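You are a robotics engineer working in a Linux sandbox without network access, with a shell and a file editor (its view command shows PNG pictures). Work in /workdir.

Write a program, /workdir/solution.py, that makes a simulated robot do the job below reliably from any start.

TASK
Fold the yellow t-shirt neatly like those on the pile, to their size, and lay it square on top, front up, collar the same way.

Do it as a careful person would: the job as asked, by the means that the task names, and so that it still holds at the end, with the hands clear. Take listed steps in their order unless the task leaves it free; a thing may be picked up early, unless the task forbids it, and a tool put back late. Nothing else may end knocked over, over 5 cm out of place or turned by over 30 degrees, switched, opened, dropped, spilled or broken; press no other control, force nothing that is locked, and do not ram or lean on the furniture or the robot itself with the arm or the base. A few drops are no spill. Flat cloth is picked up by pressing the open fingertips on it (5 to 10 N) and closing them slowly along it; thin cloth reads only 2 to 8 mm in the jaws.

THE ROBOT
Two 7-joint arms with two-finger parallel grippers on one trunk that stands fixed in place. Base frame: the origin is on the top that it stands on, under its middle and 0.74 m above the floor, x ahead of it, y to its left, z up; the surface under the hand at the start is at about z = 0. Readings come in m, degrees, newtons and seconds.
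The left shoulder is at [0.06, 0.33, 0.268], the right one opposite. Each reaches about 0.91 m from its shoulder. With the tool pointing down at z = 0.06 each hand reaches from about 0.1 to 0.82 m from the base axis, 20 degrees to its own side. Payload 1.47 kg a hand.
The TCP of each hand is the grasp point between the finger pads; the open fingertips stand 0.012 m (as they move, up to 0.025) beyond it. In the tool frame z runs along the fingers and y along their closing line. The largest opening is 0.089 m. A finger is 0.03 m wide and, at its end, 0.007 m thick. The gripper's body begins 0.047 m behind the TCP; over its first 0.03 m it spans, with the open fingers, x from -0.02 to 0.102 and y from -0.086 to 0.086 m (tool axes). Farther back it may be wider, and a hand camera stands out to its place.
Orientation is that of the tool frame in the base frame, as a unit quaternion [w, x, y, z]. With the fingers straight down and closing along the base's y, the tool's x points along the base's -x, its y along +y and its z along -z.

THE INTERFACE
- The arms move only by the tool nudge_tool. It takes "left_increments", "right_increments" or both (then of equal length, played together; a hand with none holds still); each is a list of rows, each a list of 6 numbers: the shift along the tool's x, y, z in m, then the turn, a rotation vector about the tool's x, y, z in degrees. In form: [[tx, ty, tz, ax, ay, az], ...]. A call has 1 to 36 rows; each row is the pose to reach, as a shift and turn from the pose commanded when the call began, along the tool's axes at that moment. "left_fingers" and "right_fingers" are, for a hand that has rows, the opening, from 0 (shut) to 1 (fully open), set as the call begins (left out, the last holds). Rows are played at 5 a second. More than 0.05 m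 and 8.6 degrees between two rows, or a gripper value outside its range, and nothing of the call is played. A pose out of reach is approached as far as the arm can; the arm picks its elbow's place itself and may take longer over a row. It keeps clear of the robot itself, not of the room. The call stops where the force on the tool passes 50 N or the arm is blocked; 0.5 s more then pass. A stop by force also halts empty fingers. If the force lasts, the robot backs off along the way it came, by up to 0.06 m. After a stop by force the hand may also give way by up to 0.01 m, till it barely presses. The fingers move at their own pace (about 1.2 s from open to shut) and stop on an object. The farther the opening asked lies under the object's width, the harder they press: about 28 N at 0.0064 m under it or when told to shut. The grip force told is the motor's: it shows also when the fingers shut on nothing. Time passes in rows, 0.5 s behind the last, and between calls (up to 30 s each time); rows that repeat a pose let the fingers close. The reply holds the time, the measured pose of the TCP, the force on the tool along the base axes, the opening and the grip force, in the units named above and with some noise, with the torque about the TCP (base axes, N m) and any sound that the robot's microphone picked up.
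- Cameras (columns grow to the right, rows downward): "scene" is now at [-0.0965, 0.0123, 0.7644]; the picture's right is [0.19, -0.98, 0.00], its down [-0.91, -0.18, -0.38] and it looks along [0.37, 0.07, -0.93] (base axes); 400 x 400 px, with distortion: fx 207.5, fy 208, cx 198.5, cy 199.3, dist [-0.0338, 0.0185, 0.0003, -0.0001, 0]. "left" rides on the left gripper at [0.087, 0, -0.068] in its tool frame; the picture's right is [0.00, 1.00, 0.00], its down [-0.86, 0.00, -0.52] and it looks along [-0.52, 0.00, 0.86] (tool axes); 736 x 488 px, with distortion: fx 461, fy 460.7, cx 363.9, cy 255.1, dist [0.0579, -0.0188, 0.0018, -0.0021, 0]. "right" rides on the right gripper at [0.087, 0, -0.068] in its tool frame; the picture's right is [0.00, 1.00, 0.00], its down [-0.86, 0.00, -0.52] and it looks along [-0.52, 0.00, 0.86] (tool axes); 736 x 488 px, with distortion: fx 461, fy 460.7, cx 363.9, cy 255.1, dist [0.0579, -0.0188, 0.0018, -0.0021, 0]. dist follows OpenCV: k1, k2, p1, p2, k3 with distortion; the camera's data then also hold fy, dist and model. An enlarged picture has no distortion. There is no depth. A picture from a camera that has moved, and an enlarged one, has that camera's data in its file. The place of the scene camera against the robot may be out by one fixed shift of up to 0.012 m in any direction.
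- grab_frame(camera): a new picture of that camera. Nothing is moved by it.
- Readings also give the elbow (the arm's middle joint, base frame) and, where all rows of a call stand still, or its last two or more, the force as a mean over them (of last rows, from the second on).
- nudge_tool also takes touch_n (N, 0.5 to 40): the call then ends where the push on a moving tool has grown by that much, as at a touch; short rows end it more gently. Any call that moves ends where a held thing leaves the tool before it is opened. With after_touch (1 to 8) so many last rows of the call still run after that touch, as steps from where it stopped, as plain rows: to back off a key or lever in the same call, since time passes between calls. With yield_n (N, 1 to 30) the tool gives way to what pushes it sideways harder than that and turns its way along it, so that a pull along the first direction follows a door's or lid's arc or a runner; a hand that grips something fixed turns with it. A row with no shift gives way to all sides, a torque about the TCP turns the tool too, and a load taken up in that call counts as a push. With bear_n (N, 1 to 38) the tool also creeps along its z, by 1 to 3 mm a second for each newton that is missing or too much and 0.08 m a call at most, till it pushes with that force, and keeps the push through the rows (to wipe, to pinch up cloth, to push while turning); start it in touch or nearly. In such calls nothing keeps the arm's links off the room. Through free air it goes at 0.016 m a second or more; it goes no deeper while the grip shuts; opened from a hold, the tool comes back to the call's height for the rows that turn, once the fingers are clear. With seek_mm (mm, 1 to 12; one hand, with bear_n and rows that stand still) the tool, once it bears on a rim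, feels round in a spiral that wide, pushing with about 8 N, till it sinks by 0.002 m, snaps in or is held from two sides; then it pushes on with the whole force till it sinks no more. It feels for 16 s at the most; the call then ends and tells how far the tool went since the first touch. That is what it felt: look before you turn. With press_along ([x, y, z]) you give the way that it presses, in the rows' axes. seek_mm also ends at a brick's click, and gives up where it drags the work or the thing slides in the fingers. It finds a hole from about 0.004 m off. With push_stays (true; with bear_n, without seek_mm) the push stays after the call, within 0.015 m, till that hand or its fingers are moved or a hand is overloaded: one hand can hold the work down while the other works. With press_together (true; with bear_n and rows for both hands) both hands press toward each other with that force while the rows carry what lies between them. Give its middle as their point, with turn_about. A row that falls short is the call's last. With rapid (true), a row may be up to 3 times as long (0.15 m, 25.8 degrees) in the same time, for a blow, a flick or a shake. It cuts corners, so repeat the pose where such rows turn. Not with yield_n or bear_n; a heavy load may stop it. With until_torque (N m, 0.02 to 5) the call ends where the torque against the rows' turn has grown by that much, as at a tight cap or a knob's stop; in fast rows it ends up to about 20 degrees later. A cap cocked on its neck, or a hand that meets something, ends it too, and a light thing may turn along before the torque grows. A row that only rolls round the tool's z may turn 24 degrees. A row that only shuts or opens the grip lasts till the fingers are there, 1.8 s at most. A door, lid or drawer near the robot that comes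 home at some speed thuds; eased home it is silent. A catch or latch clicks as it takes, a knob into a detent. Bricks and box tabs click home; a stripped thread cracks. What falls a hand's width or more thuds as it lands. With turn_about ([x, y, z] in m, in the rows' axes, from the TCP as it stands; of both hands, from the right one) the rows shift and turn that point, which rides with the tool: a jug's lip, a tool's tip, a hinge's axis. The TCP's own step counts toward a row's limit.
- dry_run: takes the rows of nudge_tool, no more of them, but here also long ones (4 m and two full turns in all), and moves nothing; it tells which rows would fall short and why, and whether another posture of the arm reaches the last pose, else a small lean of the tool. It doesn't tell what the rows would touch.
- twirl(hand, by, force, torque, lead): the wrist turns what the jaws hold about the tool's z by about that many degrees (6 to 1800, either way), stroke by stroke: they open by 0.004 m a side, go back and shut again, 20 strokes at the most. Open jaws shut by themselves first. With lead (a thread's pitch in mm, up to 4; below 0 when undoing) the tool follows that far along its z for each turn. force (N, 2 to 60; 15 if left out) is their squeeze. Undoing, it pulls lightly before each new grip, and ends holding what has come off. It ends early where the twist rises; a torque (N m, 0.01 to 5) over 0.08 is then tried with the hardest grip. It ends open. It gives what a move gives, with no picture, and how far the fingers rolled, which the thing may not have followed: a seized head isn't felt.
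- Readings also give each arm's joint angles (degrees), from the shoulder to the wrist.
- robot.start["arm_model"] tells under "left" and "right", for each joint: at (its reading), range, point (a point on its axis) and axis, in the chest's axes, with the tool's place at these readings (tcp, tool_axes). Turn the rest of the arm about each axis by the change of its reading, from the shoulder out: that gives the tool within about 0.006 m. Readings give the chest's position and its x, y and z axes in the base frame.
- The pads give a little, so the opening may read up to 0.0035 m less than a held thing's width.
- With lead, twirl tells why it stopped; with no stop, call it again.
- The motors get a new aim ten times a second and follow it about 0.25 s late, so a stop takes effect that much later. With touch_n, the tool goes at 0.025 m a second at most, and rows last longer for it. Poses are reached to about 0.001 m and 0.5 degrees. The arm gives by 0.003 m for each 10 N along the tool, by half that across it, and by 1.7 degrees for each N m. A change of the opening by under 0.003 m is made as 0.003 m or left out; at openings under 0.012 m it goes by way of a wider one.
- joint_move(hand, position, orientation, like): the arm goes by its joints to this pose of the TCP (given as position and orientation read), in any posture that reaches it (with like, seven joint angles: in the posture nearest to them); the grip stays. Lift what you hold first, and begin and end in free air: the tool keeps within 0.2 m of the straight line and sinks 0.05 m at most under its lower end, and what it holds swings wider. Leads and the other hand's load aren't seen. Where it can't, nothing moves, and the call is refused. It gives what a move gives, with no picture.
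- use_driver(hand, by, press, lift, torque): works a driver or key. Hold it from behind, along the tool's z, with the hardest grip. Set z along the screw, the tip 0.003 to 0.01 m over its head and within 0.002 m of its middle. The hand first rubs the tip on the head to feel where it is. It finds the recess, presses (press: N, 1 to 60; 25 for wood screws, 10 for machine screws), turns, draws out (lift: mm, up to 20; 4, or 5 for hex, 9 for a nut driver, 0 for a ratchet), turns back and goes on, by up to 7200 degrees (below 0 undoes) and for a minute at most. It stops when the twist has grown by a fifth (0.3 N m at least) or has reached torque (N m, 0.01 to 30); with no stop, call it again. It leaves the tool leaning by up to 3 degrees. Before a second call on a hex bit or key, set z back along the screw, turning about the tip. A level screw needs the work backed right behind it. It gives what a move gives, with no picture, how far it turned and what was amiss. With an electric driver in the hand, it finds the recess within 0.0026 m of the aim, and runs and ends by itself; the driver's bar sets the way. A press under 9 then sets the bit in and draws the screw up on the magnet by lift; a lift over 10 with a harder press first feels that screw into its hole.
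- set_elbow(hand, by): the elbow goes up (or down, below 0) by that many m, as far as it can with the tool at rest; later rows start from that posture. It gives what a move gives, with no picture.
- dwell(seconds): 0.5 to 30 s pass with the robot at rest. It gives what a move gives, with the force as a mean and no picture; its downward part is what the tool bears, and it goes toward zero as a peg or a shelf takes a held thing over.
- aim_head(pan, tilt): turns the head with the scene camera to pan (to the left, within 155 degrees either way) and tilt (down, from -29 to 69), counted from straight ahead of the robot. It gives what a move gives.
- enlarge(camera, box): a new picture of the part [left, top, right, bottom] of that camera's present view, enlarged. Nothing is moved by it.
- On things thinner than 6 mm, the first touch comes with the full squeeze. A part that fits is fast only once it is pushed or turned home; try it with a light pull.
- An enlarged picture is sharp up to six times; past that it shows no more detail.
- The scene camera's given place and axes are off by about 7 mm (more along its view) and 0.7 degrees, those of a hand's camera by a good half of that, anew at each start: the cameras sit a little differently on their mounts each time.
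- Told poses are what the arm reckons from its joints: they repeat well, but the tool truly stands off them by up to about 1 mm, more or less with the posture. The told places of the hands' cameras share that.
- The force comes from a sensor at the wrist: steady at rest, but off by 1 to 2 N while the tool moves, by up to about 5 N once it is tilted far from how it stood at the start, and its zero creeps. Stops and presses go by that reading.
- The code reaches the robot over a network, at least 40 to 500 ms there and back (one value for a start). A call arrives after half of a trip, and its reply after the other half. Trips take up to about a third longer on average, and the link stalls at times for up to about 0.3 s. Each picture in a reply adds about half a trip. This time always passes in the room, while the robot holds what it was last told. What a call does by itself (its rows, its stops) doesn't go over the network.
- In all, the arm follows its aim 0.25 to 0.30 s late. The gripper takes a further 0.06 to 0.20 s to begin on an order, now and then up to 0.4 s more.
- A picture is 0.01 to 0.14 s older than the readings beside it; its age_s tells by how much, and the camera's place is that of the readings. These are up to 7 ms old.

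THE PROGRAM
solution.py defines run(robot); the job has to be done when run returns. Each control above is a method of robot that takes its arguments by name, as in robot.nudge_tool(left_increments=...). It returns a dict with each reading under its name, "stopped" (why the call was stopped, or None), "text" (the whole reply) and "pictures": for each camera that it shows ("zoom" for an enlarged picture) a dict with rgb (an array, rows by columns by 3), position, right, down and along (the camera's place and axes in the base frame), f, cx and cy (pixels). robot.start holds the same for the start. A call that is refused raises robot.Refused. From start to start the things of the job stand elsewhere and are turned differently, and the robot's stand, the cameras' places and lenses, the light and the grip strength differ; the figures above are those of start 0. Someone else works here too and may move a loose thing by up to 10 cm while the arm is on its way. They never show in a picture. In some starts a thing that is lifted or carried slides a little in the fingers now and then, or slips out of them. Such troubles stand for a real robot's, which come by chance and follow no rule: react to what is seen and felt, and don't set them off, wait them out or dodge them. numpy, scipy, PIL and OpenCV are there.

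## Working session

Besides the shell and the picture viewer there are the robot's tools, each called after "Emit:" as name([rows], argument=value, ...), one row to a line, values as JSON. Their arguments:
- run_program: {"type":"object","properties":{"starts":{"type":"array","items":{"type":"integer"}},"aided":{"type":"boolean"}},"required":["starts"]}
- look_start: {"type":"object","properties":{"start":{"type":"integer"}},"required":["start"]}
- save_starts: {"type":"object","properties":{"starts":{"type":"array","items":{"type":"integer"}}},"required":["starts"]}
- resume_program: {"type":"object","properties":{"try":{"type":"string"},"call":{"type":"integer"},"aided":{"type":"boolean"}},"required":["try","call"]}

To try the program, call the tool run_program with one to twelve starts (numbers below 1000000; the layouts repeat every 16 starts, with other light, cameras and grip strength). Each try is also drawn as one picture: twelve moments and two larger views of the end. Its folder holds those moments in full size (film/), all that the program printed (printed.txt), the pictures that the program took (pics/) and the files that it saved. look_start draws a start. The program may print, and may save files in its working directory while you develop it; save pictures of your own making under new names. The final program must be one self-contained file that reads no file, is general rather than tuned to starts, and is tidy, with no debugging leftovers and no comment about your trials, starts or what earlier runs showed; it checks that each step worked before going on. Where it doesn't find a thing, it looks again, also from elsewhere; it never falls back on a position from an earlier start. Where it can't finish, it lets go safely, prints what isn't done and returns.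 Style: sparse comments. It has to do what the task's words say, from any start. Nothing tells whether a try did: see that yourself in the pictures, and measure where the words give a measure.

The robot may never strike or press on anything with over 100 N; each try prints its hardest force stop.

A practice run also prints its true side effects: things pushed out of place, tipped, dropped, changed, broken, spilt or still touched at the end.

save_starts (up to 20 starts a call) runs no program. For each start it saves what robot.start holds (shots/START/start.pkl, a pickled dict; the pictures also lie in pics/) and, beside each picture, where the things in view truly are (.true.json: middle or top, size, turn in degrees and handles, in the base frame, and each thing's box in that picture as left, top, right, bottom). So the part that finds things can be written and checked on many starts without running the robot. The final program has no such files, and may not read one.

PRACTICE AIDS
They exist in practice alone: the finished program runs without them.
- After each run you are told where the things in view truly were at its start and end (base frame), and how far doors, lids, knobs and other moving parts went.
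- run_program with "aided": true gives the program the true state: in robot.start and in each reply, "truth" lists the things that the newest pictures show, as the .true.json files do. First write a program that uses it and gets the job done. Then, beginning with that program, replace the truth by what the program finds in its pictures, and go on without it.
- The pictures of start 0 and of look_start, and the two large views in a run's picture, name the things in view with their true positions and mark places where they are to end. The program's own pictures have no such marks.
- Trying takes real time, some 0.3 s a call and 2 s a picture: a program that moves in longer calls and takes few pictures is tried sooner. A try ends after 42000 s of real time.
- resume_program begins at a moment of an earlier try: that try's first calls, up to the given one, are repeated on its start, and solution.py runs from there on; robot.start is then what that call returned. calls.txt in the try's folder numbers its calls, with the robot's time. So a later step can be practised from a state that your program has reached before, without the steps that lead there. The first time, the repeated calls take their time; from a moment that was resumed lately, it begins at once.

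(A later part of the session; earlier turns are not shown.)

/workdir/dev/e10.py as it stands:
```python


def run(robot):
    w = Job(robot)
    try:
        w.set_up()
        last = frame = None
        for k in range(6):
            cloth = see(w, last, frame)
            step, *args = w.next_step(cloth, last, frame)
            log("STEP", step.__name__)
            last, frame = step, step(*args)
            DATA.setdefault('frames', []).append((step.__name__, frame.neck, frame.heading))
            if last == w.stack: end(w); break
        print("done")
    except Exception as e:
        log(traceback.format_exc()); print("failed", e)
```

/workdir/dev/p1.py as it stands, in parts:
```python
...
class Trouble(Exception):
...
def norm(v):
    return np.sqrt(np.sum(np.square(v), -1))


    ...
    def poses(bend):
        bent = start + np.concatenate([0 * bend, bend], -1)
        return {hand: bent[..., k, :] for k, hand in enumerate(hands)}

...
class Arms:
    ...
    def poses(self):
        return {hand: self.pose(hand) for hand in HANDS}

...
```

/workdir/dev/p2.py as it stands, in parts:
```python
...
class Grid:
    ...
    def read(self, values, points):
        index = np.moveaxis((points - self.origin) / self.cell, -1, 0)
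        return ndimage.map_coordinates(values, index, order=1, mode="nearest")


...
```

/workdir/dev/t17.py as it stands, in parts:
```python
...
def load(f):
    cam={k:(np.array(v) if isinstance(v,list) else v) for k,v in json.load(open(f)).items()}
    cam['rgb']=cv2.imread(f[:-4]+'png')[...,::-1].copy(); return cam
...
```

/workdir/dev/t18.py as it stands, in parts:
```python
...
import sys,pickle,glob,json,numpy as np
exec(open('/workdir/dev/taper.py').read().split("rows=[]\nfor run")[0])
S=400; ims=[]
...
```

View /tmp/m.png

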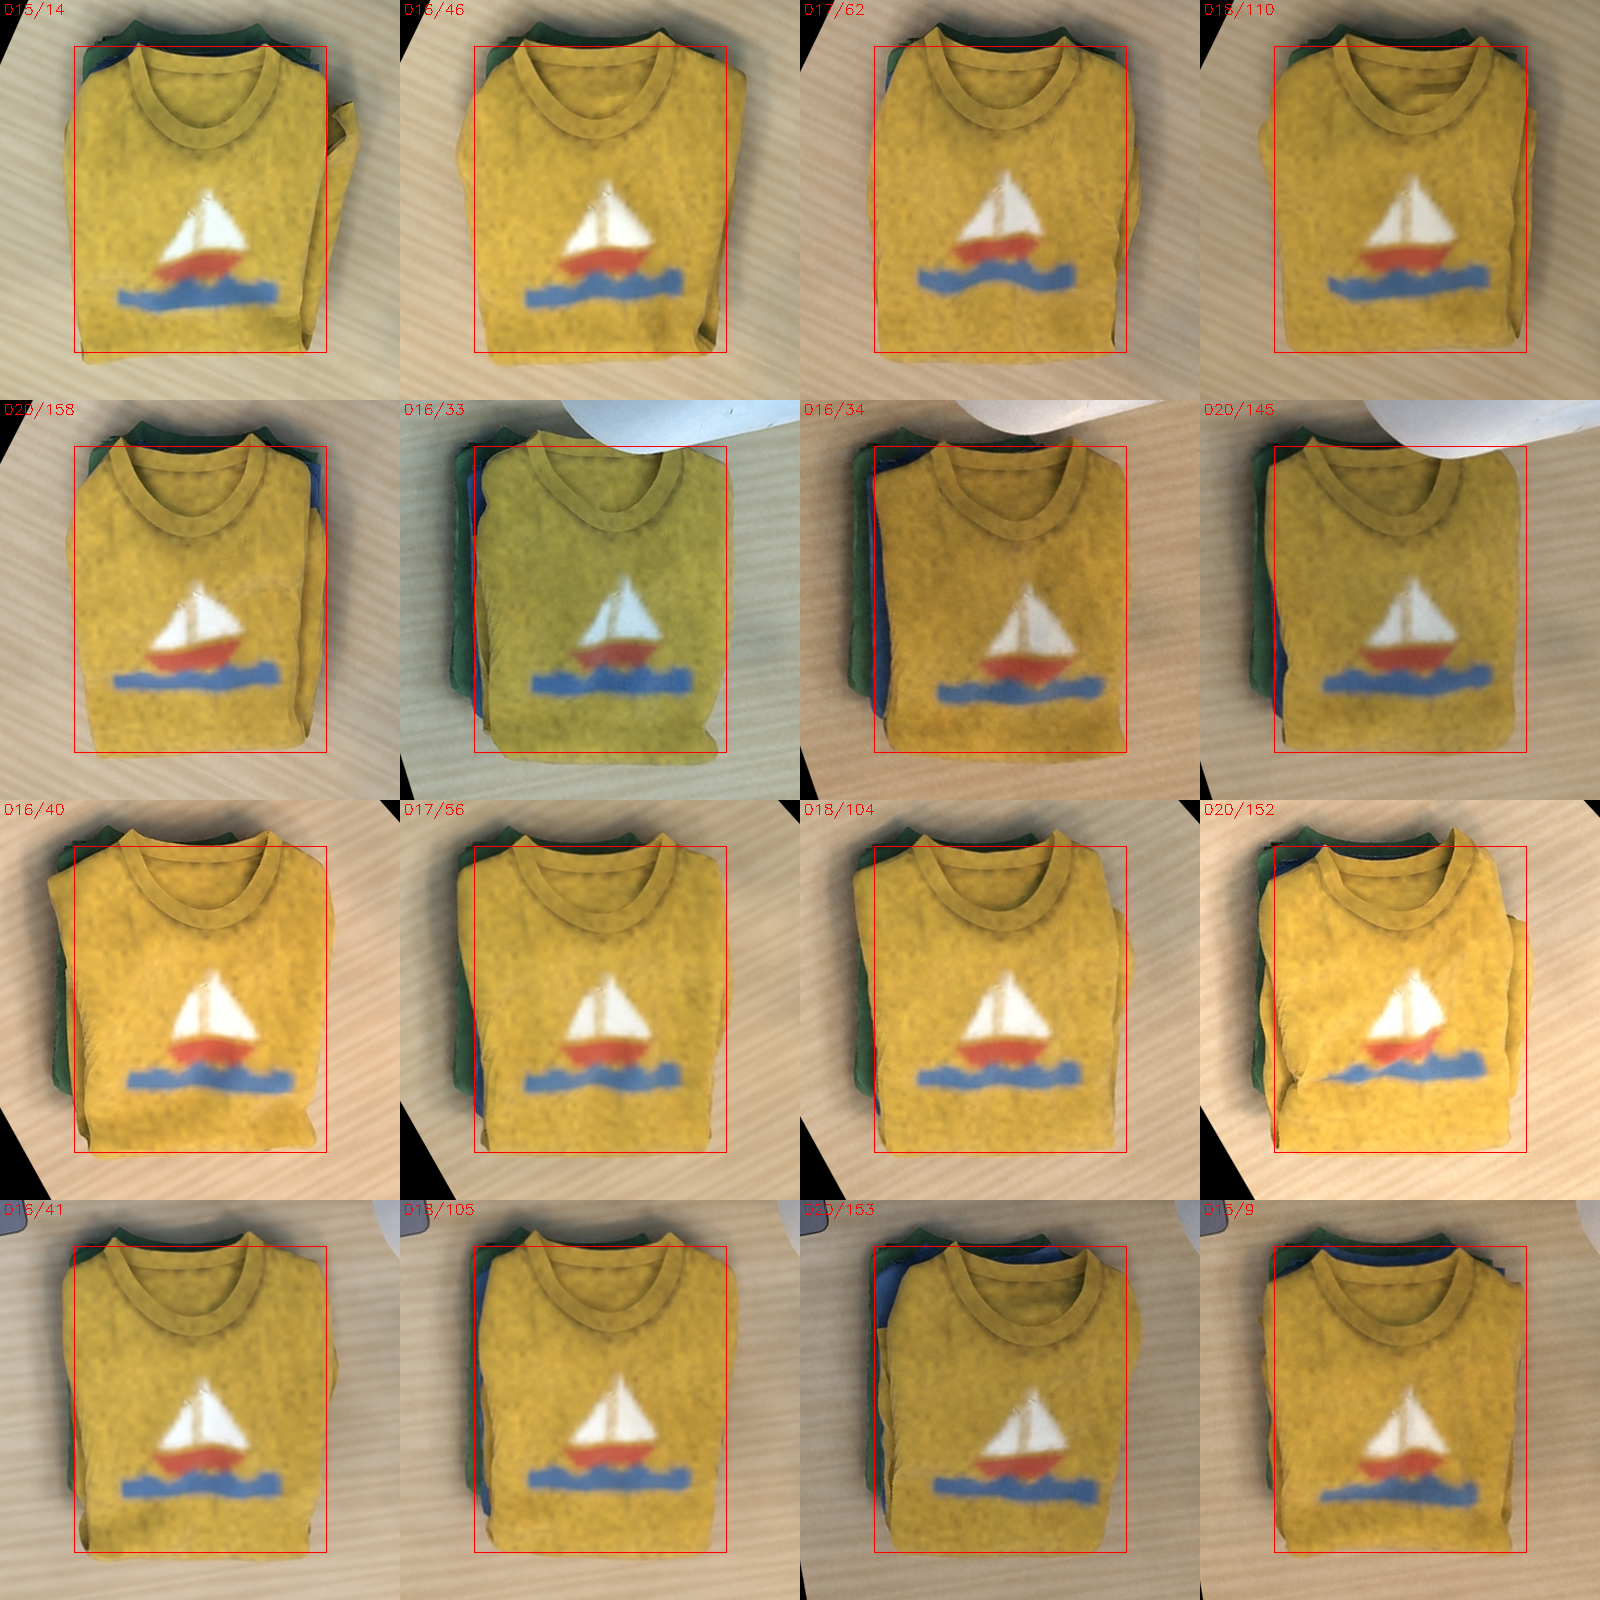

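```bash
cd /workdir; ls runs/022_start186 runs/020_start158; cat runs/022_start186/printed.txt; tail -3 runs/020_start158/log.txt | cut -c1-900; grep "== end" runs/020_*/log.txt | cut -c1-420
python3 - <<'EOF'
import pickle,numpy as np
R=pickle.load(open('/tmp/taper.pkl','rb'))
names='run start strS strF pkS pkM pkF gap toeH yawH toeE yawE ay0 y0 backH dHeld dOther view time'.split()
c={n:R[:,i] for i,n in enumerate(names)}
for yn,y in (('shoulder swell',c['pkS']-c['strS']),('shoulder-fold',c['pkS']-c['pkF']),('mid-fold',c['pkM']-c['pkF'])):
    X=np.c_[np.ones(len(R)),c['toeH'],c['toeE'],c['yawH'],c['yawE'],c['y0'],c['backH'],abs(c['view']),c['time'],c['gap'],c['strS']-c['strF']]
    b,*_=np.linalg.lstsq(X,y,rcond=None); r=y-X@b; se=np.sqrt(np.diag(np.linalg.inv(X.T@X))*r.var()*len(y)/(len(y)-X.shape[1]))
    print(yn,'mean %.1f sd %.1f resid %.1f'%(y.mean(),y.std(),r.std()))
    print('  ',' '.join('%s %.2f±%.2f'%t for t in zip('1 toeH toeE yawH yawE y0 backH view time gap strS-F'.split(),b,se)))
EOF
```

```text
runs/020_start158:
calls.txt
data.pkl
film
film.png
log.txt
pics
printed.txt
solution.py

runs/022_start186:
calls.txt
film
film.png
pics
printed.txt
solution.py
The shirt lies folded on the pile.
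== stack call 128 {'name': 'yellow t-shirt', 'centre': [0.288, 0.077, 0.055], 'corners': [[0.412, 0.055, 0.049], [0.337, 0.196, 0.045], [0.152, 0.109, 0.047], [0.185, -0.024, 0.057]], 'top_z': 0.078, 'own_corners': [[0.245, 0.004, 0.044], [0.195, 0.093, 0.045], [0.262, -0.006, 0.062], [0.245, 0.076, 0.054]], 'lies_open': 0.29, 'neck': [0.184, 0.025, 0.043]} {'pile': (array([0.167, 0.034]), array(-156.62), np.float64(0.19054457354159976), np.float64(0.22874226906939243)), 'frame': (array([0.167, 0.034]), array(-156.62))}
FLAWS packet [0.01  0.099 0.195 0.013 0.205 0.112 0.351 0.218 0.34 ]
== end call 130 {'name': 'yellow t-shirt', 'centre': [0.288, 0.077, 0.055], 'corners': [[0.412, 0.055, 0.049], [0.337, 0.196, 0.045], [0.152, 0.109, 0.047], [0.185, -0.024, 0.057]], 'top_z': 0.078, 'own_corners': [[0.245, 0.004, 0.044], [0.195, 0.093, 0.045], [0.262, -0.006, 0.062], [0.245, 0.076, 0.054]], 'lies_open': 0.29, 'neck': [0.184, 0.025, 0.043]} {'pile': (array([0.167, 0.034]), array(-156.62), np.float64(0.19054457354159976), np.float64(0.22874226906939243))}
runs/020_start144/log.txt:== end call 125 {'name': 'yellow t-shirt', 'centre': [0.198, -0.161, 0.054], 'corners': [[0.099, -0.085, 0.054], [0.106, -0.244, 0.053], [0.313, -0.245, 0.051], [0.309, -0.071, 0.049]], 'top_z': 0.073, 'own_corners': [[0.267, -0.122, 0.055], [0.271, -0.185, 0.046], [0.245, -0.12, 0.05], [0.255, -0.213, 0.064]], 'lies_open': 0.27, 'neck': [0.318, -0.159, 0.043]} {'pile': (array([ 0.33 , -0.15
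runs/020_start145/log.txt:== end call 128 {'name': 'yellow t-shirt', 'centre': [0.297, 0.281, 0.055], 'corners': [[0.413, 0.337, 0.053], [0.205, 0.393, 0.042], [0.168, 0.213, 0.054], [0.378, 0.177, 0.05]], 'top_z': 0.075, 'own_corners': [[0.222, 0.263, 0.054], [0.238, 0.327, 0.055], [0.212, 0.275, 0.058], [0.264, 0.327, 0.058]], 'lies_open': 0.29, 'neck': [0.179, 0.299, 0.043]} {'pile': (array([0.175, 0.311]), array(
runs/020_start147/log.txt:== end call 128 {'name': 'yellow t-shirt', 'centre': [0.352, 0.233, 0.053], 'corners': [[0.48, 0.209, 0.046], [0.416, 0.343, 0.059], [0.215, 0.263, 0.049], [0.297, 0.096, 0.045]], 'top_z': 0.073, 'own_corners': [[0.294, 0.18, 0.043], [0.274, 0.242, 0.047], [0.299, 0.172, 0.047], [0.274, 0.252, 0.061]], 'lies_open': 0.29, 'neck': [0.249, 0.17, 0.043]} {'pile': (array([0.237, 0.181]), array(-1
runs/020_start147/log.txt:== end call 328 {'name': 'yellow t-shirt', 'centre': [0.353, 0.25, 0.053], 'corners': [[0.477, 0.205, 0.06], [0.413, 0.36, 0.047], [0.205, 0.293, 0.046], [0.269, 0.128, 0.049]], 'top_z': 0.071, 'own_corners': [[0.302, 0.161, 0.046], [0.287, 0.256, 0.05], [0.312, 0.207, 0.046], [0.288, 0.298, 0.058]], 'lies_open': 0.3, 'neck': [0.237, 0.2, 0.043]} {'pile': (array([0.233, 0.195]), array(-157.3
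runs/020_start149/log.txt:== end call 300 {'name': 'yellow t-shirt', 'centre': [0.33, 0.371, 0.054], 'corners': [[0.465, 0.352, 0.053], [0.381, 0.495, 0.055], [0.17, 0.35, 0.058], [0.281, 0.238, 0.048]], 'top_z': 0.075, 'own_corners': [[0.318, 0.323, 0.046], [0.271, 0.359, 0.043], [0.295, 0.305, 0.043], [0.251, 0.355, 0.053]], 'lies_open': 0.32, 'neck': [0.204, 0.312, 0.038]} {'pile': (array([0.225, 0.307]), array(-1
runs/020_start150/log.txt:== end call 107 {'name': 'yellow t-shirt', 'centre': [0.403, -0.399, 0.055], 'corners': [[0.357, -0.512, 0.052], [0.553, -0.436, 0.043], [0.43, -0.258, 0.05], [0.272, -0.393, 0.051]], 'top_z': 0.076, 'own_corners': [[0.451, -0.335, 0.049], [0.469, -0.39, 0.057], [0.482, -0.35, 0.043], [0.452, -0.403, 0.058]], 'lies_open': 0.3, 'neck': [0.492, -0.323, 0.045]} {'pile': (array([ 0.507, -0.334])
runs/020_start151/log.txt:== end call 110 {'name': 'yellow t-shirt', 'centre': [0.377, -0.344, 0.054], 'corners': [[0.264, -0.406, 0.054], [0.407, -0.471, 0.05], [0.502, -0.275, 0.051], [0.329, -0.209, 0.041]], 'top_z': 0.075, 'own_corners': [[0.353, -0.255, 0.05], [0.443, -0.29, 0.049], [0.366, -0.28, 0.053], [0.444, -0.314, 0.065]], 'lies_open': 0.28, 'neck': [0.42, -0.237, 0.043]} {'pile': (array([ 0.43 , -0.227])
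runs/020_start152/log.txt:== end call 152 {'name': 'yellow t-shirt', 'centre': [0.346, 0.112, 0.054], 'corners': [[0.474, 0.138, 0.053], [0.278, 0.239, 0.043], [0.214, 0.083, 0.046], [0.389, -0.017, 0.052]], 'top_z': 0.075, 'own_corners': [[0.239, 0.093, 0.043], [0.322, 0.216, 0.049], [0.269, 0.08, 0.062], [0.328, 0.162, 0.047]], 'lies_open': 0.3, 'neck': [0.251, 0.174, 0.043]} {'pile': (array([0.239, 0.181]), array(
runs/020_start153/log.txt:== end call 137 {'name': 'yellow t-shirt', 'centre': [0.25, 0.129, 0.056], 'corners': [[0.36, 0.183, 0.047], [0.161, 0.243, 0.047], [0.123, 0.082, 0.058], [0.328, 0.032, 0.056]], 'top_z': 0.076, 'own_corners': [[0.171, 0.084, 0.051], [0.179, 0.196, 0.043], [0.176, 0.091, 0.061], [0.209, 0.153, 0.047]], 'lies_open': 0.28, 'neck': [0.14, 0.166, 0.045]} {'pile': (array([0.121, 0.151]), array(16
runs/020_start154/log.txt:== end call 131 {'name': 'yellow t-shirt', 'centre': [0.304, 0.269, 0.055], 'corners': [[0.431, 0.226, 0.052], [0.368, 0.38, 0.055], [0.165, 0.314, 0.047], [0.222, 0.154, 0.052]], 'top_z': 0.078, 'own_corners': [[0.258, 0.228, 0.052], [0.235, 0.274, 0.049], [0.255, 0.204, 0.061], [0.26, 0.264, 0.043]], 'lies_open': 0.29, 'neck': [0.188, 0.23, 0.043]} {'pile': (array([0.186, 0.226]), array(-1
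runs/020_start156/log.txt:== end call 144 {'name': 'yellow t-shirt', 'centre': [0.296, 0.278, 0.055], 'corners': [[0.404, 0.209, 0.059], [0.386, 0.357, 0.059], [0.179, 0.364, 0.047], [0.19, 0.174, 0.047]], 'top_z': 0.074, 'own_corners': [[0.223, 0.255, 0.043], [0.231, 0.315, 0.057], [0.227, 0.223, 0.056], [0.24, 0.305, 0.053]], 'lies_open': 0.29, 'neck': [0.175, 0.263, 0.043]} {'pile': (array([0.168, 0.271]), array(-
runs/020_start157/log.txt:== end call 273 {'name': 'yellow t-shirt', 'centre': [0.245, -0.164, 0.056], 'corners': [[0.147, -0.075, 0.051], [0.146, -0.246, 0.053], [0.366, -0.249, 0.04], [0.361, -0.063, 0.049]], 'top_z': 0.079, 'own_corners': [[0.305, -0.124, 0.045], [0.274, -0.248, 0.054], [0.314, -0.142, 0.062], [0.289, -0.18, 0.043]], 'lies_open': 0.3, 'neck': [0.371, -0.17, 0.043]} {'pile': (array([ 0.37 , -0.157]
runs/020_start158/log.txt:== end call 130 {'name': 'yellow t-shirt', 'centre': [0.288, 0.077, 0.055], 'corners': [[0.412, 0.055, 0.049], [0.337, 0.196, 0.045], [0.152, 0.109, 0.047], [0.185, -0.024, 0.057]], 'top_z': 0.078, 'own_corners': [[0.245, 0.004, 0.044], [0.195, 0.093, 0.045], [0.262, -0.006, 0.062], [0.245, 0.076, 0.054]], 'lies_open': 0.29, 'neck': [0.184, 0.025, 0.043]} {'pile': (array([0.167, 0.034]), arr
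shoulder swell mean 28.8 sd 11.2 resid 7.6
   1 71.41±15.61 toeH -0.67±0.20 toeE 0.24±0.20 yawH -0.12±0.17 yawE 0.37±0.19 y0 0.36±0.14 backH 0.02±0.09 view 0.16±0.08 time 0.09±0.35 gap -0.35±0.09 strS-F -0.37±0.24
shoulder-fold mean 22.0 sd 10.9 resid 8.4
   1 42.64±17.20 toeH -0.68±0.22 toeE 0.40±0.22 yawH -0.12±0.19 yawE 0.29±0.21 y0 0.18±0.16 backH -0.03±0.10 view 0.09±0.08 time 0.12±0.38 gap -0.17±0.10 strS-F 0.66±0.26
mid-fold mean 18.4 sd 7.3 resid 6.0
   1 26.25±12.27 toeH -0.35±0.15 toeE 0.02±0.16 yawH -0.14±0.14 yawE 0.12±0.15 y0 0.28±0.11 backH 0.09±0.07 view -0.07±0.06 time 0.05±0.27 gap -0.02±0.07 strS-F 0.31±0.19
```

```bash
cd /workdir/dev; mkdir -p old/e18; cp p[1-6].py old/e18/; for k in 1 2 3 4 5 6; do diff old/e16/p$k.py p$k.py; done; cat sub.py mockall.sh; cat ghost.py; head -20 log.py; grep -n "bends\|MAX_BEND" p*.py
```

```text
5c5,6
< SWELL = 0.023           # by which the strip widens as it is folded in half
---
> SWELL = 0.021           # by which the strip widens as it is folded in half
> TAPER = 0.011           # by which the sides are tucked in more at the hem, so that the lower half stays hidden
136c137
<                               for way, shift in zip(BOTH, (collar, 0))])
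---
>                               for way, shift in zip(BOTH, (collar, -side * TAPER / 2))])
146c147,153
<         self.carry(plan.lines(self.tauten(0.04, 0.003)), step=0.02)
---
>         width, goals = self.tauten(0.04, 0.003), {}
>         for hand in HANDS:
>             taper = TAPER * (SIDE[hand] == side * plan.facing)
>             lane = Frame(plan.frame.at(0, taper / 2), plan.frame.heading)
>             goals[hand] = self.through(lines_along(lane, plan.facing, width, tuck_path(self.panel - taper)))[hand]
>         self.go(goals, step=0.02)
>         self.check_hold()
def sub(f,a,b,n=1):
    s=open('/workdir/dev/'+f).read(); assert s.count(a)>=1,(f,a); open('/workdir/dev/'+f,'w').write(s.replace(a,b) if n==0 else s.replace(a,b,n))
cd /workdir/dev; (python3 mock.py $1 0 1 2 3 4 5 6 7 > /tmp/a.txt 2>&1 &  python3 mock.py $1 8 9 10 11 12 13 14 15 > /tmp/b.txt 2>&1; wait); cat /tmp/a.txt /tmp/b.txt | cut -c1-330
GHOST = True
_move, _stay = Arms.move, Arms.stay
def gmove(self, goals, opening=None, step=0.045, level=False, **options):
    if options.pop("touch_n", None) == 2.5 and len(goals) == 2:
        a, b = goals["left"][-1], goals["right"][-1]; d = (a - b)[:2] / norm((a - b)[:2]) * (0.05 if step > 0.01 else 0.015)
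        a[:2] -= d; b[:2] += d
    for way in goals.values():
        for p in way: p[2] = max(p[2], FLOOR)
    return _move(self, goals, opening, 0.045, level, **options)
Arms.move = gmove
def gstay(self, hands, rows, opening=None, **o):
    if opening is not None: CALLS.append(('nudge_tool', {'left_fingers': opening}, self.state))
Arms.stay = gstay
Arms.force = lambda self, hand: np.array([0, 0, 6])
Arms.width = lambda self, hand: 0.008
Worker.check_hold = lambda self: None
def go(self, goals, **options): self.arms.move(goals, **options)
Worker.go = go
snap = lambda *a: None


_look, _next, _run = Job.look, Job.next_step, run
def look(w, height):
    name, frame = getattr(w, "_last", None), getattr(w, "_frame", None)
    if time.time() - _T0 > 15000: raise Trouble("experiment out of time")
    if GHOST and name:
        g = Grid(frame.at(0, 0.2), 0.4, 0.0015)
        shape = {"spread": np.array([(.21, .19), (.15, .435), (-.15, .435), (-.21, .19)]), "tuck": STRIP, "stack": np.minimum(STRIP, 0.23)}.get(name, SHIRT)
        if name == "by_shoulders" and w._narrow: shape = SHIRT * (0.75, 1)
        return Cloth(g, g.draw(frame.at(*shape.T)), frame)
    cloth = (w.mock_look() if GHOST else _look(w, height))
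    keep(w, TAGS.get(name, "start" if name is None else name), w.eyes.shirt, cloth, pile=(w.pile.neck, w.pile.heading, w.pile.width, w.pile.length), frame=None if frame is None else (frame.neck, frame.heading))
    if name == "stack": log("FLAWS packet", _packet(cloth, w.pile)); end(w)
    elif cloth.boat and name: log("FLAWS flat", cloth.as_flat(cloth.boat)[1], "strip", cloth.as_strip(cloth.boat, w.pile.width - SWELL)[1])
    return cloth
Job.look = look
_packet = Cloth.as_packet
def traced(name):
    f = getattr(Job, name)
p4.py:94:    def pinch(self, plan, z, opening, least, force=6, bends=(0, 0), toes=(0, 0), retry=(0, 0)):
p4.py:102:            ways[hand] = joined(pose[:2], floor + np.linspace(hover, 0, 4), pose[3] + bends[HANDS.index(hand)], *pose[4:])
p5.py:8:MAX_BEND = 12
p5.py:79:        bends = [np.clip(wrap(angle(inward[np.argmin(norm(ends - tips[:2]))]) - plan.line[3] - 90, 180), -25, 25)
p5.py:81:        self.pinch(plan, 0.012, 0.03, 0.0025, bends=bends)
p5.py:164:        bends = [np.mean(hanging[hand][:, 3] - lines[:, 3]) - plan.offsets[hand] for hand in HANDS]
p5.py:165:        self.pinch(plan, 0.016, STACK_BITE, 0.006, force=8, bends=np.clip(bends, -MAX_BEND, MAX_BEND),
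p5.py:166:                   toes=np.clip(toes_of(hanging, lines[0, 3]) - TOE, 0, MAX_BEND))
```

```bash
cd /workdir; python3 dev/t18.py 015/15 016/63 017/79 018/111 015/0 017/48 018/112 020/144 015/6 018/102 020/150 020/151 018/103 018/108 020/156 018/114
```

```text
015/15 ['l', 'r'] down [227.2 225.9] | toe [0 2] yaw [ 1 13] back [-1  0] | toe [6 7] yaw [ 2 14] back [0 0] | toe [7 6] yaw [-21  13] back [0 2]
016/63 ['l', 'r'] down [232.6 236.8] | toe [14 12] yaw [2 2] back [-1  0] | toe [10 11] yaw [1 5] back [ 12 -10] | toe [14 12] yaw [-21  -1] back [-7  5]
017/79 ['l', 'r'] down [234.1 235.8] | toe [14 12] yaw [1 1] back [0 0] | toe [ 9 10] yaw [-1  4] back [ 14 -12] | toe [13 12] yaw [-21  -1] back [-7  5]
018/111 ['l', 'r'] down [234.1 236.6] | toe [14 12] yaw [-5 -3] back [1 0] | toe [21 19] yaw [-4 -3] back [0 0] | toe [21 19] yaw [-13  -3] back [0 6]
015/0 ['l', 'r'] down [225.7 226.9] | toe [0 1] yaw [0 1] back [0 0] | toe [7 6] yaw [1 1] back [0 5] | toe [7 6] yaw [-11   3] back [ 0 35]
017/48 ['l', 'r'] down [233.9 234.9] | toe [0 0] yaw [0 0] back [0 0] | toe [7 7] yaw [1 1] back [0 4] | toe [7 6] yaw [-5  4] back [ 0 35]
018/112 ['l', 'r'] down [233.  234.3] | toe [0 0] yaw [-1  1] back [-1  0] | toe [7 7] yaw [0 2] back [0 4] | toe [7 6] yaw [-5  4] back [ 0 34]
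020/144 ['l', 'r'] down [231.5 233.5] | toe [0 0] yaw [-1  1] back [-1  0] | toe [7 7] yaw [-1  2] back [1 3] | toe [7 7] yaw [-6  4] back [ 0 30]
015/6 ['l', 'r'] down [226.1 227.4] | toe [0 0] yaw [0 0] back [0 0] | toe [20  7] yaw [-20   0] back [-4  0] | toe [11  6] yaw [-33   1] back [ 3 -1]
018/102 ['l', 'r'] down [231.  234.8] | toe [15 12] yaw [2 0] back [-1 -1] | toe [22 19] yaw [3 0] back [0 1] | toe [22 19] yaw [ 1 -1] back [ 1 -1]
020/150 ['l', 'r'] down [230.7 231.3] | toe [15 12] yaw [1 0] back [ 0 -1] | toe [22 19] yaw [ 0 -1] back [0 0] | toe [22 19] yaw [ 0 -1] back [ 0 -1]
020/151 ['l', 'r'] down [234.  234.9] | toe [13 14] yaw [ 3 -1] back [-1  0] | toe [20 21] yaw [ 2 -1] back [0 0] | toe [20 21] yaw [ 3 -1] back [10  0]
018/103 ['l', 'r'] down [234.1 233.2] | toe [13 14] yaw [ 2 -2] back [-1 -1] | toe [20 21] yaw [ 2 -2] back [0 0] | toe [20 21] yaw [ 2 -2] back [10  0]
018/108 ['r', 'l'] down [235.7 241.4] | toe [10 19] yaw [4 1] back [-1  1] | toe [15 27] yaw [1 2] back [-21 -33] | toe [17 26] yaw [4 1] back [ 0 -3]
020/156 ['r', 'l'] down [235.8 241.1] | toe [11 15] yaw [3 1] back [-1  1] | toe [18 23] yaw [3 0] back [ -8 -34] | toe [18 22] yaw [3 2] back [ 0 -3]
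018/114 ['r', 'l'] down [236.8 239.5] | toe [14 13] yaw [4 0] back [-1  0] | toe [21 20] yaw [5 0] back [  1 -17] | toe [20 19] yaw [5 1] back [-1  0]
```

View /tmp/m.png

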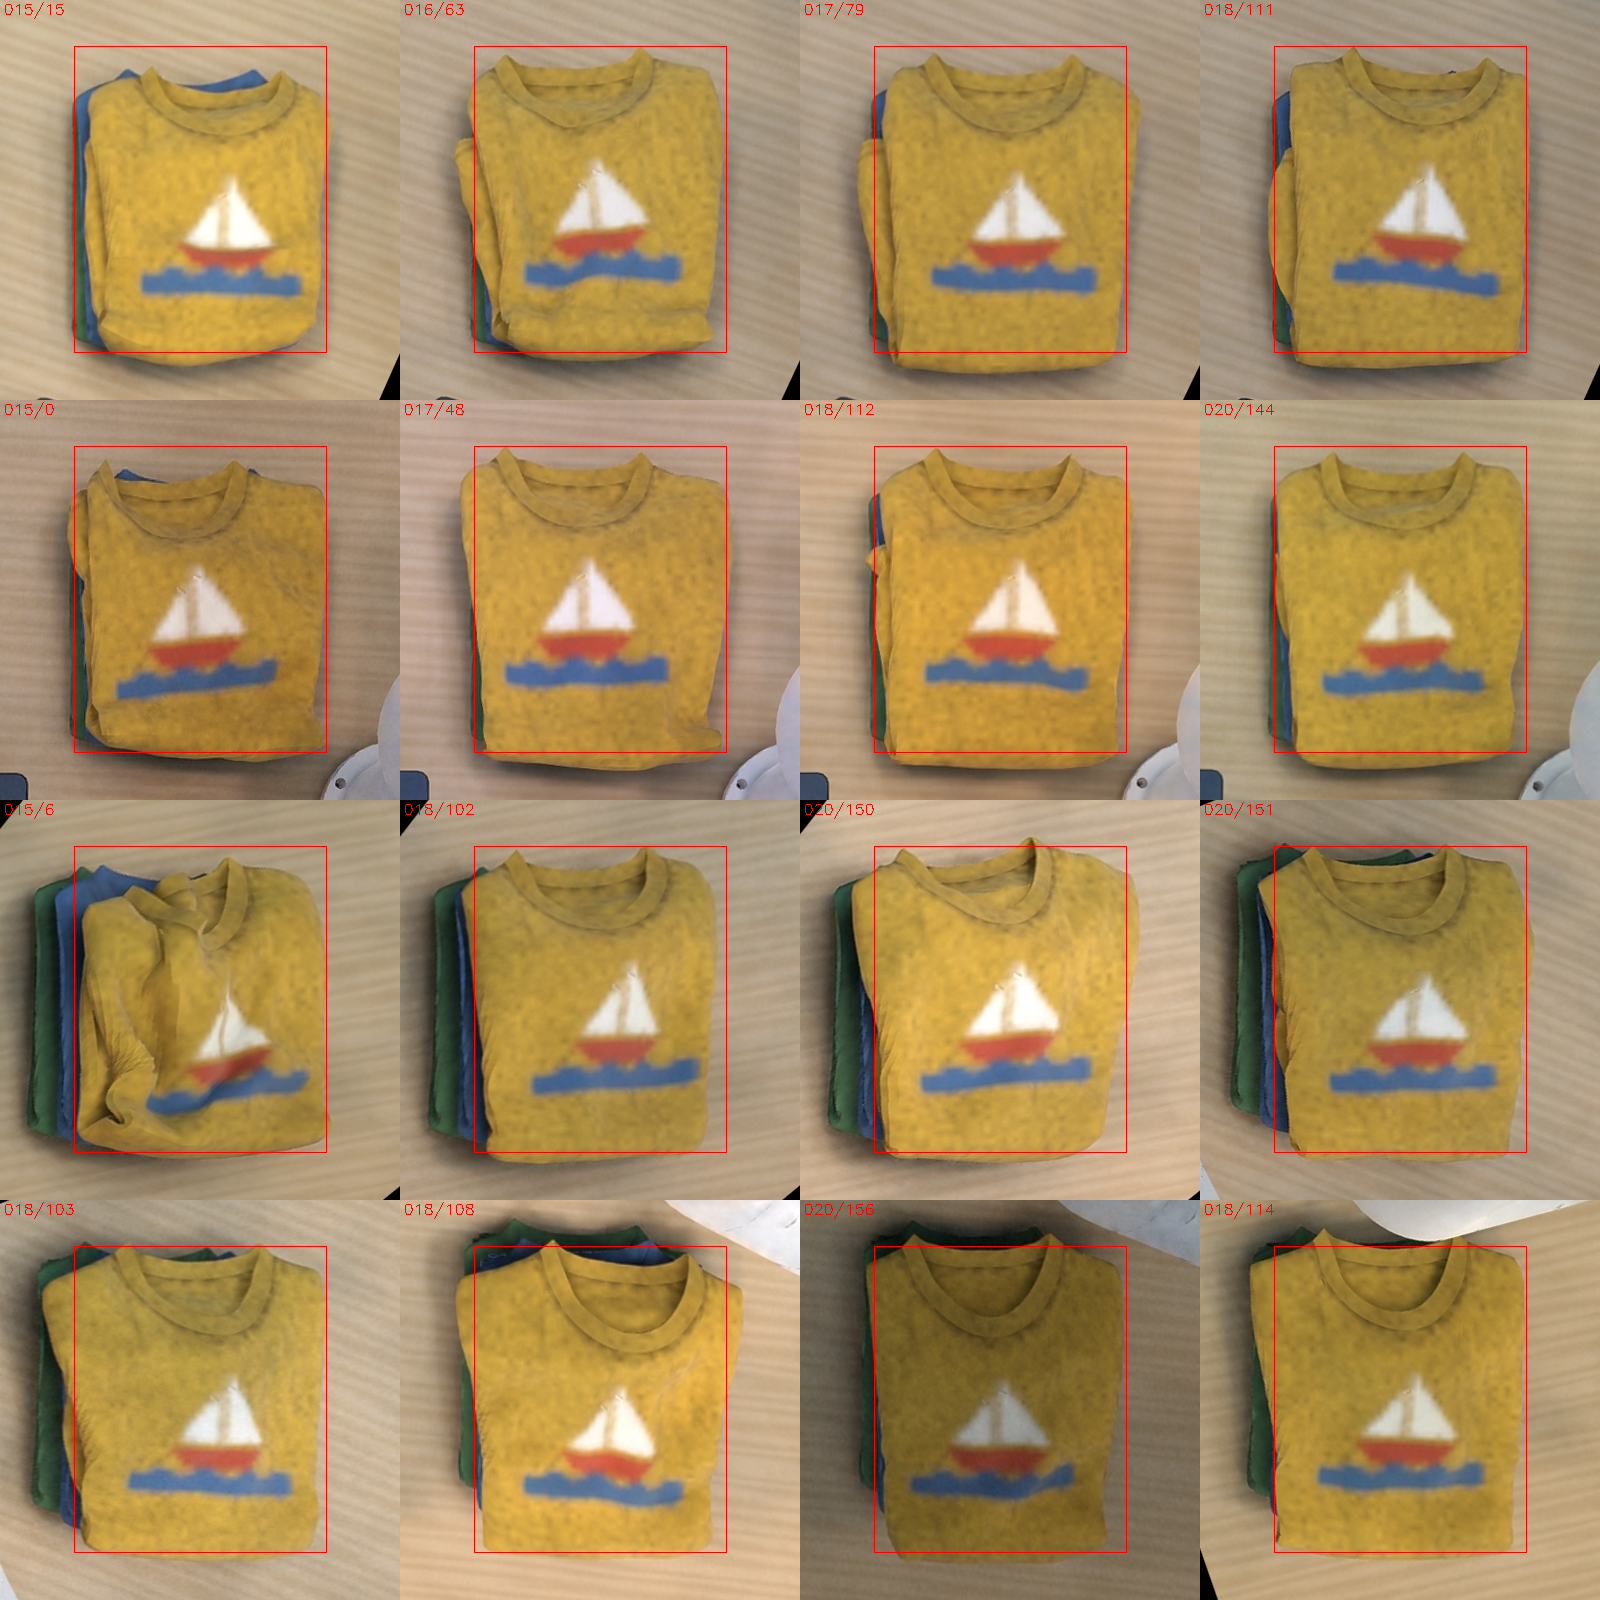

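```bash
cd /workdir; sed -i 's/100\*view,C\[r\]\[2\]\[.time_s.\]-C\[k\]\[2\]\[.time_s.\]\])/100*view,C[r][2]["time_s"]-C[k][2]["time_s"],t0.sum(),pull(C,k,r),1000*sum(C[r-1][2][h+"_width"] for h in HANDS)])/' dev/taper.py
python3 - <<'EOF'
s=open('/workdir/dev/taper.py').read()
s=s.replace("rows=[]\nfor run","""def pull(C,k,r):
    def f(s):
        q=poses(s); a=q[0,:2]-q[1,:2]; return (np.array(s['right_force'])-s['left_force'])[:2]@a/norm(a)/2
    free=[c[2] for c in C[:k] if c[0]=='nudge_tool' and 'bear_n' not in c[1]][-1]
    return 10*(f([c[2] for c in C[k+1:r] if c[0]=='nudge_tool' and poses(c[2])[0,2]>0.28][-1])-f(free))
rows=[]
for run""")
open('/workdir/dev/taper.py','w').write(s)
EOF
timeout 550 python3 dev/taper.py 015 016 017 018 020 2>&1 | awk '{print $1,$2,"S",$5-$3,"gap",$8,"toeH",$9,"pre",$20,"pull",$21,"w",$22}' | column -t | head -62
cat > dev/reg.py <<'EOF'
import pickle,numpy as np
R=pickle.load(open('/tmp/taper.pkl','rb'))
names='run start strS strF pkS pkM pkF gap toeH yawH toeE yawE ay0 y0 backH dHeld dOther view time pre pull w'.split()
c={n:R[:,i] for i,n in enumerate(names)}; c['taper']=c['strS']-c['strF']; c['view']=abs(c['view'])
for yn,y in (('shoulder swell',c['pkS']-c['strS']),('shoulder-fold',c['pkS']-c['pkF']),('mid-fold',c['pkM']-c['pkF'])):
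  for v in ('toeH pre y0 view taper','toeH toeE pre y0 view taper yawE pull w'):
    v=v.split(); X=np.c_[np.ones(len(R)),np.array([c[n] for n in v]).T]
    b,*_=np.linalg.lstsq(X,y,rcond=None); r=y-X@b; se=np.sqrt(np.diag(np.linalg.inv(X.T@X))*r.var()*len(y)/(len(y)-X.shape[1]))
    print(yn,'mean %.1f sd %.1f resid %.1f'%(y.mean(),y.std(),r.std()))
    print('  ',' '.join('%s %.2f±%.2f'%t for t in zip(['1']+v,b,se)))
EOF
python3 dev/reg.py
```

```text
shoulder swell mean 30.1 sd 10.8 resid 7.8
   1 25.85±2.62 toeH -0.51±0.15 pre 0.07±0.14 y0 0.51±0.13 view 0.17±0.08 taper -0.53±0.24
shoulder swell mean 30.1 sd 10.8 resid 6.3
   1 84.28±18.70 toeH -1.15±0.34 toeE 0.92±0.33 pre 0.12±0.12 y0 -0.03±0.17 view 0.23±0.09 taper -0.64±0.21 yawE 0.41±0.14 pull 0.15±0.19 w -4.70±1.45
shoulder-fold mean 22.6 sd 10.5 resid 8.5
   1 24.61±2.84 toeH -0.30±0.16 pre 0.24±0.15 y0 0.50±0.14 view -0.07±0.09 taper 0.68±0.26
shoulder-fold mean 22.6 sd 10.5 resid 7.5
   1 70.32±22.10 toeH -0.96±0.40 toeE 0.93±0.40 pre 0.26±0.14 y0 0.02±0.20 view 0.02±0.11 taper 0.58±0.25 yawE 0.37±0.17 pull -0.01±0.22 w -3.72±1.71
mid-fold mean 18.3 sd 7.2 resid 4.8
   1 23.55±1.62 toeH -0.38±0.09 pre 0.10±0.08 y0 0.38±0.08 view -0.11±0.05 taper 0.48±0.15
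mid-fold mean 18.3 sd 7.2 resid 4.3
   1 60.34±12.66 toeH -0.59±0.23 toeE 0.37±0.23 pre 0.14±0.08 y0 0.14±0.11 view -0.11±0.06 taper 0.42±0.14 yawE 0.15±0.10 pull 0.06±0.13 w -2.93±0.98bash: column: command not found
```

```bash
cd /workdir; python3 - <<'EOF'
import pickle,numpy as np
R=pickle.load(open('/tmp/taper.pkl','rb'))
names='run start strS strF pkS pkM pkF gap toeH yawH toeE yawE ay0 y0 backH dHeld dOther view time pre pull w'.split()
c={n:R[:,i] for i,n in enumerate(names)}
for i in np.argsort(c['w']): print('%d/%d L%d w %.1f swell %.0f S-F %.0f gap %.0f toeH %.0f toeE %.0f pre %.0f y0 %.0f pull %.1f strF %.0f'%(c['run'][i],c['start'][i],c['start'][i]%16,c['w'][i],c['pkS'][i]-c['strS'][i],c['pkS'][i]-c['pkF'][i],c['gap'][i],c['toeH'][i],c['toeE'][i],c['pre'][i],c['y0'][i],c['pull'][i]/10,c['strF'][i]))
EOF
grep -n "STACK_BITE" dev/old/*.py dev/e9.py dev/e10.py dev/e11.py 2>/dev/null | grep "=" | grep -v "self\.\|drop" | head
```

```text
15/12 L12 w 10.8 swell 56 S-F 57 gap 133 toeH 7 toeE 24 pre -13 y0 43 pull 1.0 strF 38
17/71 L7 w 10.8 swell 57 S-F 32 gap 121 toeH -9 toeE -12 pre 27 y0 0 pull 0.6 strF 47
16/54 L6 w 11.6 swell 42 S-F 16 gap 121 toeH 0 toeE -8 pre 26 y0 -1 pull -0.0 strF 50
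17/60 L12 w 11.7 swell 33 S-F 34 gap 124 toeH -11 toeE -10 pre 26 y0 0 pull -0.6 strF 49
17/59 L11 w 11.8 swell 23 S-F 36 gap 121 toeH -9 toeE -11 pre 27 y0 -0 pull 0.1 strF 46
16/46 L14 w 11.9 swell 39 S-F 28 gap 130 toeH 5 toeE 13 pre -0 y0 12 pull 0.1 strF 45
16/43 L11 w 12.0 swell 47 S-F 41 gap 127 toeH -8 toeE -9 pre 25 y0 0 pull -0.6 strF 50
16/33 L1 w 12.0 swell 24 S-F 14 gap 128 toeH 14 toeE 14 pre 0 y0 -0 pull 0.4 strF 38
20/144 L0 w 12.0 swell 24 S-F 18 gap 128 toeH 13 toeE 13 pre 0 y0 -3 pull -0.1 strF 36
20/150 L6 w 12.4 swell 56 S-F 45 gap 121 toeH 14 toeE 14 pre 27 y0 1 pull -0.1 strF 41
20/145 L1 w 12.5 swell 29 S-F 19 gap 127 toeH 15 toeE 13 pre 1 y0 10 pull 0.9 strF 43
20/153 L9 w 12.5 swell 26 S-F 21 gap 129 toeH 12 toeE 20 pre 0 y0 21 pull 0.3 strF 31
16/70 L6 w 12.6 swell 29 S-F 6 gap 121 toeH 0 toeE -12 pre 26 y0 0 pull -0.3 strF 47
16/63 L15 w 12.6 swell 35 S-F 31 gap 122 toeH -6 toeE -0 pre 26 y0 -0 pull 0.1 strF 40
15/10 L10 w 12.6 swell 33 S-F 32 gap 125 toeH 0 toeE 7 pre 1 y0 -0 pull 0.8 strF 34
17/52 L4 w 12.8 swell 34 S-F 29 gap 129 toeH 14 toeE 14 pre 1 y0 -0 pull 0.5 strF 46
16/42 L10 w 12.8 swell 39 S-F 31 gap 129 toeH 14 toeE 14 pre 0 y0 1 pull 0.6 strF 46
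18/103 L7 w 12.8 swell 46 S-F 33 gap 123 toeH 14 toeE 14 pre 26 y0 4 pull -0.3 strF 52
18/107 L11 w 12.8 swell 25 S-F 24 gap 127 toeH 14 toeE 14 pre 26 y0 3 pull 0.6 strF 49
18/105 L9 w 12.8 swell 29 S-F 24 gap 126 toeH 13 toeE 13 pre 1 y0 17 pull -0.4 strF 48
17/86 L6 w 12.8 swell 36 S-F 23 gap 120 toeH 0 toeE -13 pre 27 y0 0 pull 0.3 strF 50
15/14 L14 w 12.8 swell 46 S-F 27 gap 131 toeH -2 toeE 7 pre -1 y0 17 pull -0.0 strF 44
20/158 L14 w 12.8 swell 37 S-F 16 gap 128 toeH 14 toeE 18 pre 0 y0 18 pull 1.3 strF 34
18/104 L8 w 12.9 swell 28 S-F 23 gap 134 toeH 20 toeE 24 pre -1 y0 23 pull 1.0 strF 44
17/53 L5 w 12.9 swell 25 S-F 24 gap 128 toeH 14 toeE 14 pre 0 y0 0 pull 0.9 strF 38
20/152 L8 w 13.0 swell 37 S-F 11 gap 129 toeH 22 toeE 26 pre -1 y0 26 pull 1.9 strF 42
16/41 L9 w 13.0 swell 30 S-F 26 gap 130 toeH 13 toeE 13 pre 1 y0 9 pull 0.2 strF 45
16/34 L2 w 13.0 swell 18 S-F 13 gap 128 toeH 16 toeE 14 pre -0 y0 0 pull 1.4 strF 44
17/79 L15 w 13.0 swell 27 S-F 16 gap 124 toeH -7 toeE -1 pre 26 y0 -0 pull 0.2 strF 47
20/157 L13 w 13.0 swell 32 S-F 12 gap 130 toeH 13 toeE 14 pre 1 y0 -0 pull -0.1 strF 45
18/112 L0 w 13.1 swell 22 S-F 15 gap 127 toeH 14 toeE 12 pre 0 y0 -2 pull 0.5 strF 46
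17/62 L14 w 13.2 swell 20 S-F 14 gap 135 toeH 4 toeE 14 pre -0 y0 9 pull 0.0 strF 42
17/48 L0 w 13.2 swell 17 S-F 31 gap 133 toeH 14 toeE 13 pre 0 y0 0 pull -0.2 strF 44
17/51 L3 w 13.2 swell 16 S-F 19 gap 127 toeH 15 toeE 14 pre -0 y0 -0 pull -0.4 strF 42
20/151 L7 w 13.2 swell 31 S-F 23 gap 120 toeH 14 toeE 14 pre 26 y0 4 pull -0.4 strF 44
18/110 L14 w 13.2 swell 38 S-F 23 gap 138 toeH 15 toeE 25 pre -1 y0 18 pull 1.3 strF 43
18/109 L13 w 13.3 swell 23 S-F 17 gap 128 toeH 13 toeE 13 pre 0 y0 -0 pull 0.0 strF 44
18/108 L12 w 13.3 swell 41 S-F 41 gap 121 toeH 14 toeE 14 pre 29 y0 2 pull 1.5 strF 51
18/114 L2 w 13.3 swell 36 S-F 27 gap 126 toeH 14 toeE 13 pre 26 y0 5 pull 0.1 strF 47
16/44 L12 w 13.3 swell 34 S-F 30 gap 123 toeH -11 toeE -9 pre 27 y0 1 pull -0.3 strF 51
15/5 L5 w 13.3 swell 25 S-F 20 gap 128 toeH 13 toeE 14 pre 1 y0 1 pull 1.1 strF 37
15/6 L6 w 13.3 swell 7 S-F -9 gap 129 toeH 26 toeE 16 pre 1 y0 0 pull 0.8 strF 46
16/55 L7 w 13.3 swell 47 S-F 24 gap 123 toeH -14 toeE -14 pre 28 y0 0 pull 0.9 strF 51
17/56 L8 w 13.4 swell 28 S-F 33 gap 131 toeH 12 toeE 14 pre 0 y0 9 pull 1.3 strF 43
15/3 L3 w 13.4 swell 18 S-F 12 gap 127 toeH 7 toeE 13 pre 1 y0 1 pull -0.3 strF 42
20/149 L5 w 13.5 swell 25 S-F 13 gap 128 toeH 14 toeE 13 pre 0 y0 0 pull 0.2 strF 40
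15/9 L9 w 13.6 swell 23 S-F 19 gap 134 toeH 11 toeE 17 pre -2 y0 24 pull 0.7 strF 45
15/0 L0 w 13.6 swell 27 S-F 24 gap 128 toeH 13 toeE 12 pre 0 y0 -0 pull -0.2 strF 44
20/156 L12 w 13.6 swell 23 S-F 26 gap 125 toeH 14 toeE 14 pre 26 y0 2 pull 0.1 strF 42
20/154 L10 w 13.6 swell 26 S-F 16 gap 129 toeH 14 toeE 14 pre 1 y0 0 pull 0.2 strF 40
15/15 L15 w 13.8 swell 16 S-F 14 gap 129 toeH 11 toeE 11 pre 3 y0 -13 pull 0.4 strF 33
18/101 L5 w 13.9 swell 24 S-F 21 gap 127 toeH 15 toeE 14 pre 1 y0 -0 pull 0.3 strF 44
17/61 L13 w 14.0 swell 15 S-F 11 gap 126 toeH 13 toeE 14 pre 0 y0 -0 pull -0.0 strF 45
16/40 L8 w 14.3 swell 38 S-F 30 gap 127 toeH 13 toeE 14 pre -0 y0 10 pull 0.7 strF 45
20/147 L3 w 14.4 swell 31 S-F 21 gap 127 toeH 13 toeE 14 pre 0 y0 -0 pull -0.0 strF 42
15/13 L13 w 14.5 swell 16 S-F 15 gap 129 toeH 19 toeE 19 pre 0 y0 0 pull 0.7 strF 39
18/111 L15 w 14.6 swell 12 S-F 5 gap 123 toeH 13 toeE 14 pre 26 y0 -2 pull 0.1 strF 51
18/102 L6 w 14.6 swell 24 S-F 20 gap 121 toeH 14 toeE 14 pre 27 y0 2 pull 0.3 strF 47
dev/old/final_e13.py:952:TUCK_BITE, STACK_BITE = 0.04, 0.06      # the jaws' opening before they pinch
dev/old/final_e13.py:964:DROP = FOLD - STACK_BITE / 2
dev/old/final_e16.py:972:TUCK_BITE, STACK_BITE = 0.04, 0.06      # the jaws' opening before they pinch
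dev/old/final_e18.py:972:TUCK_BITE, STACK_BITE = 0.04, 0.06      # the jaws' opening before they pinch
```

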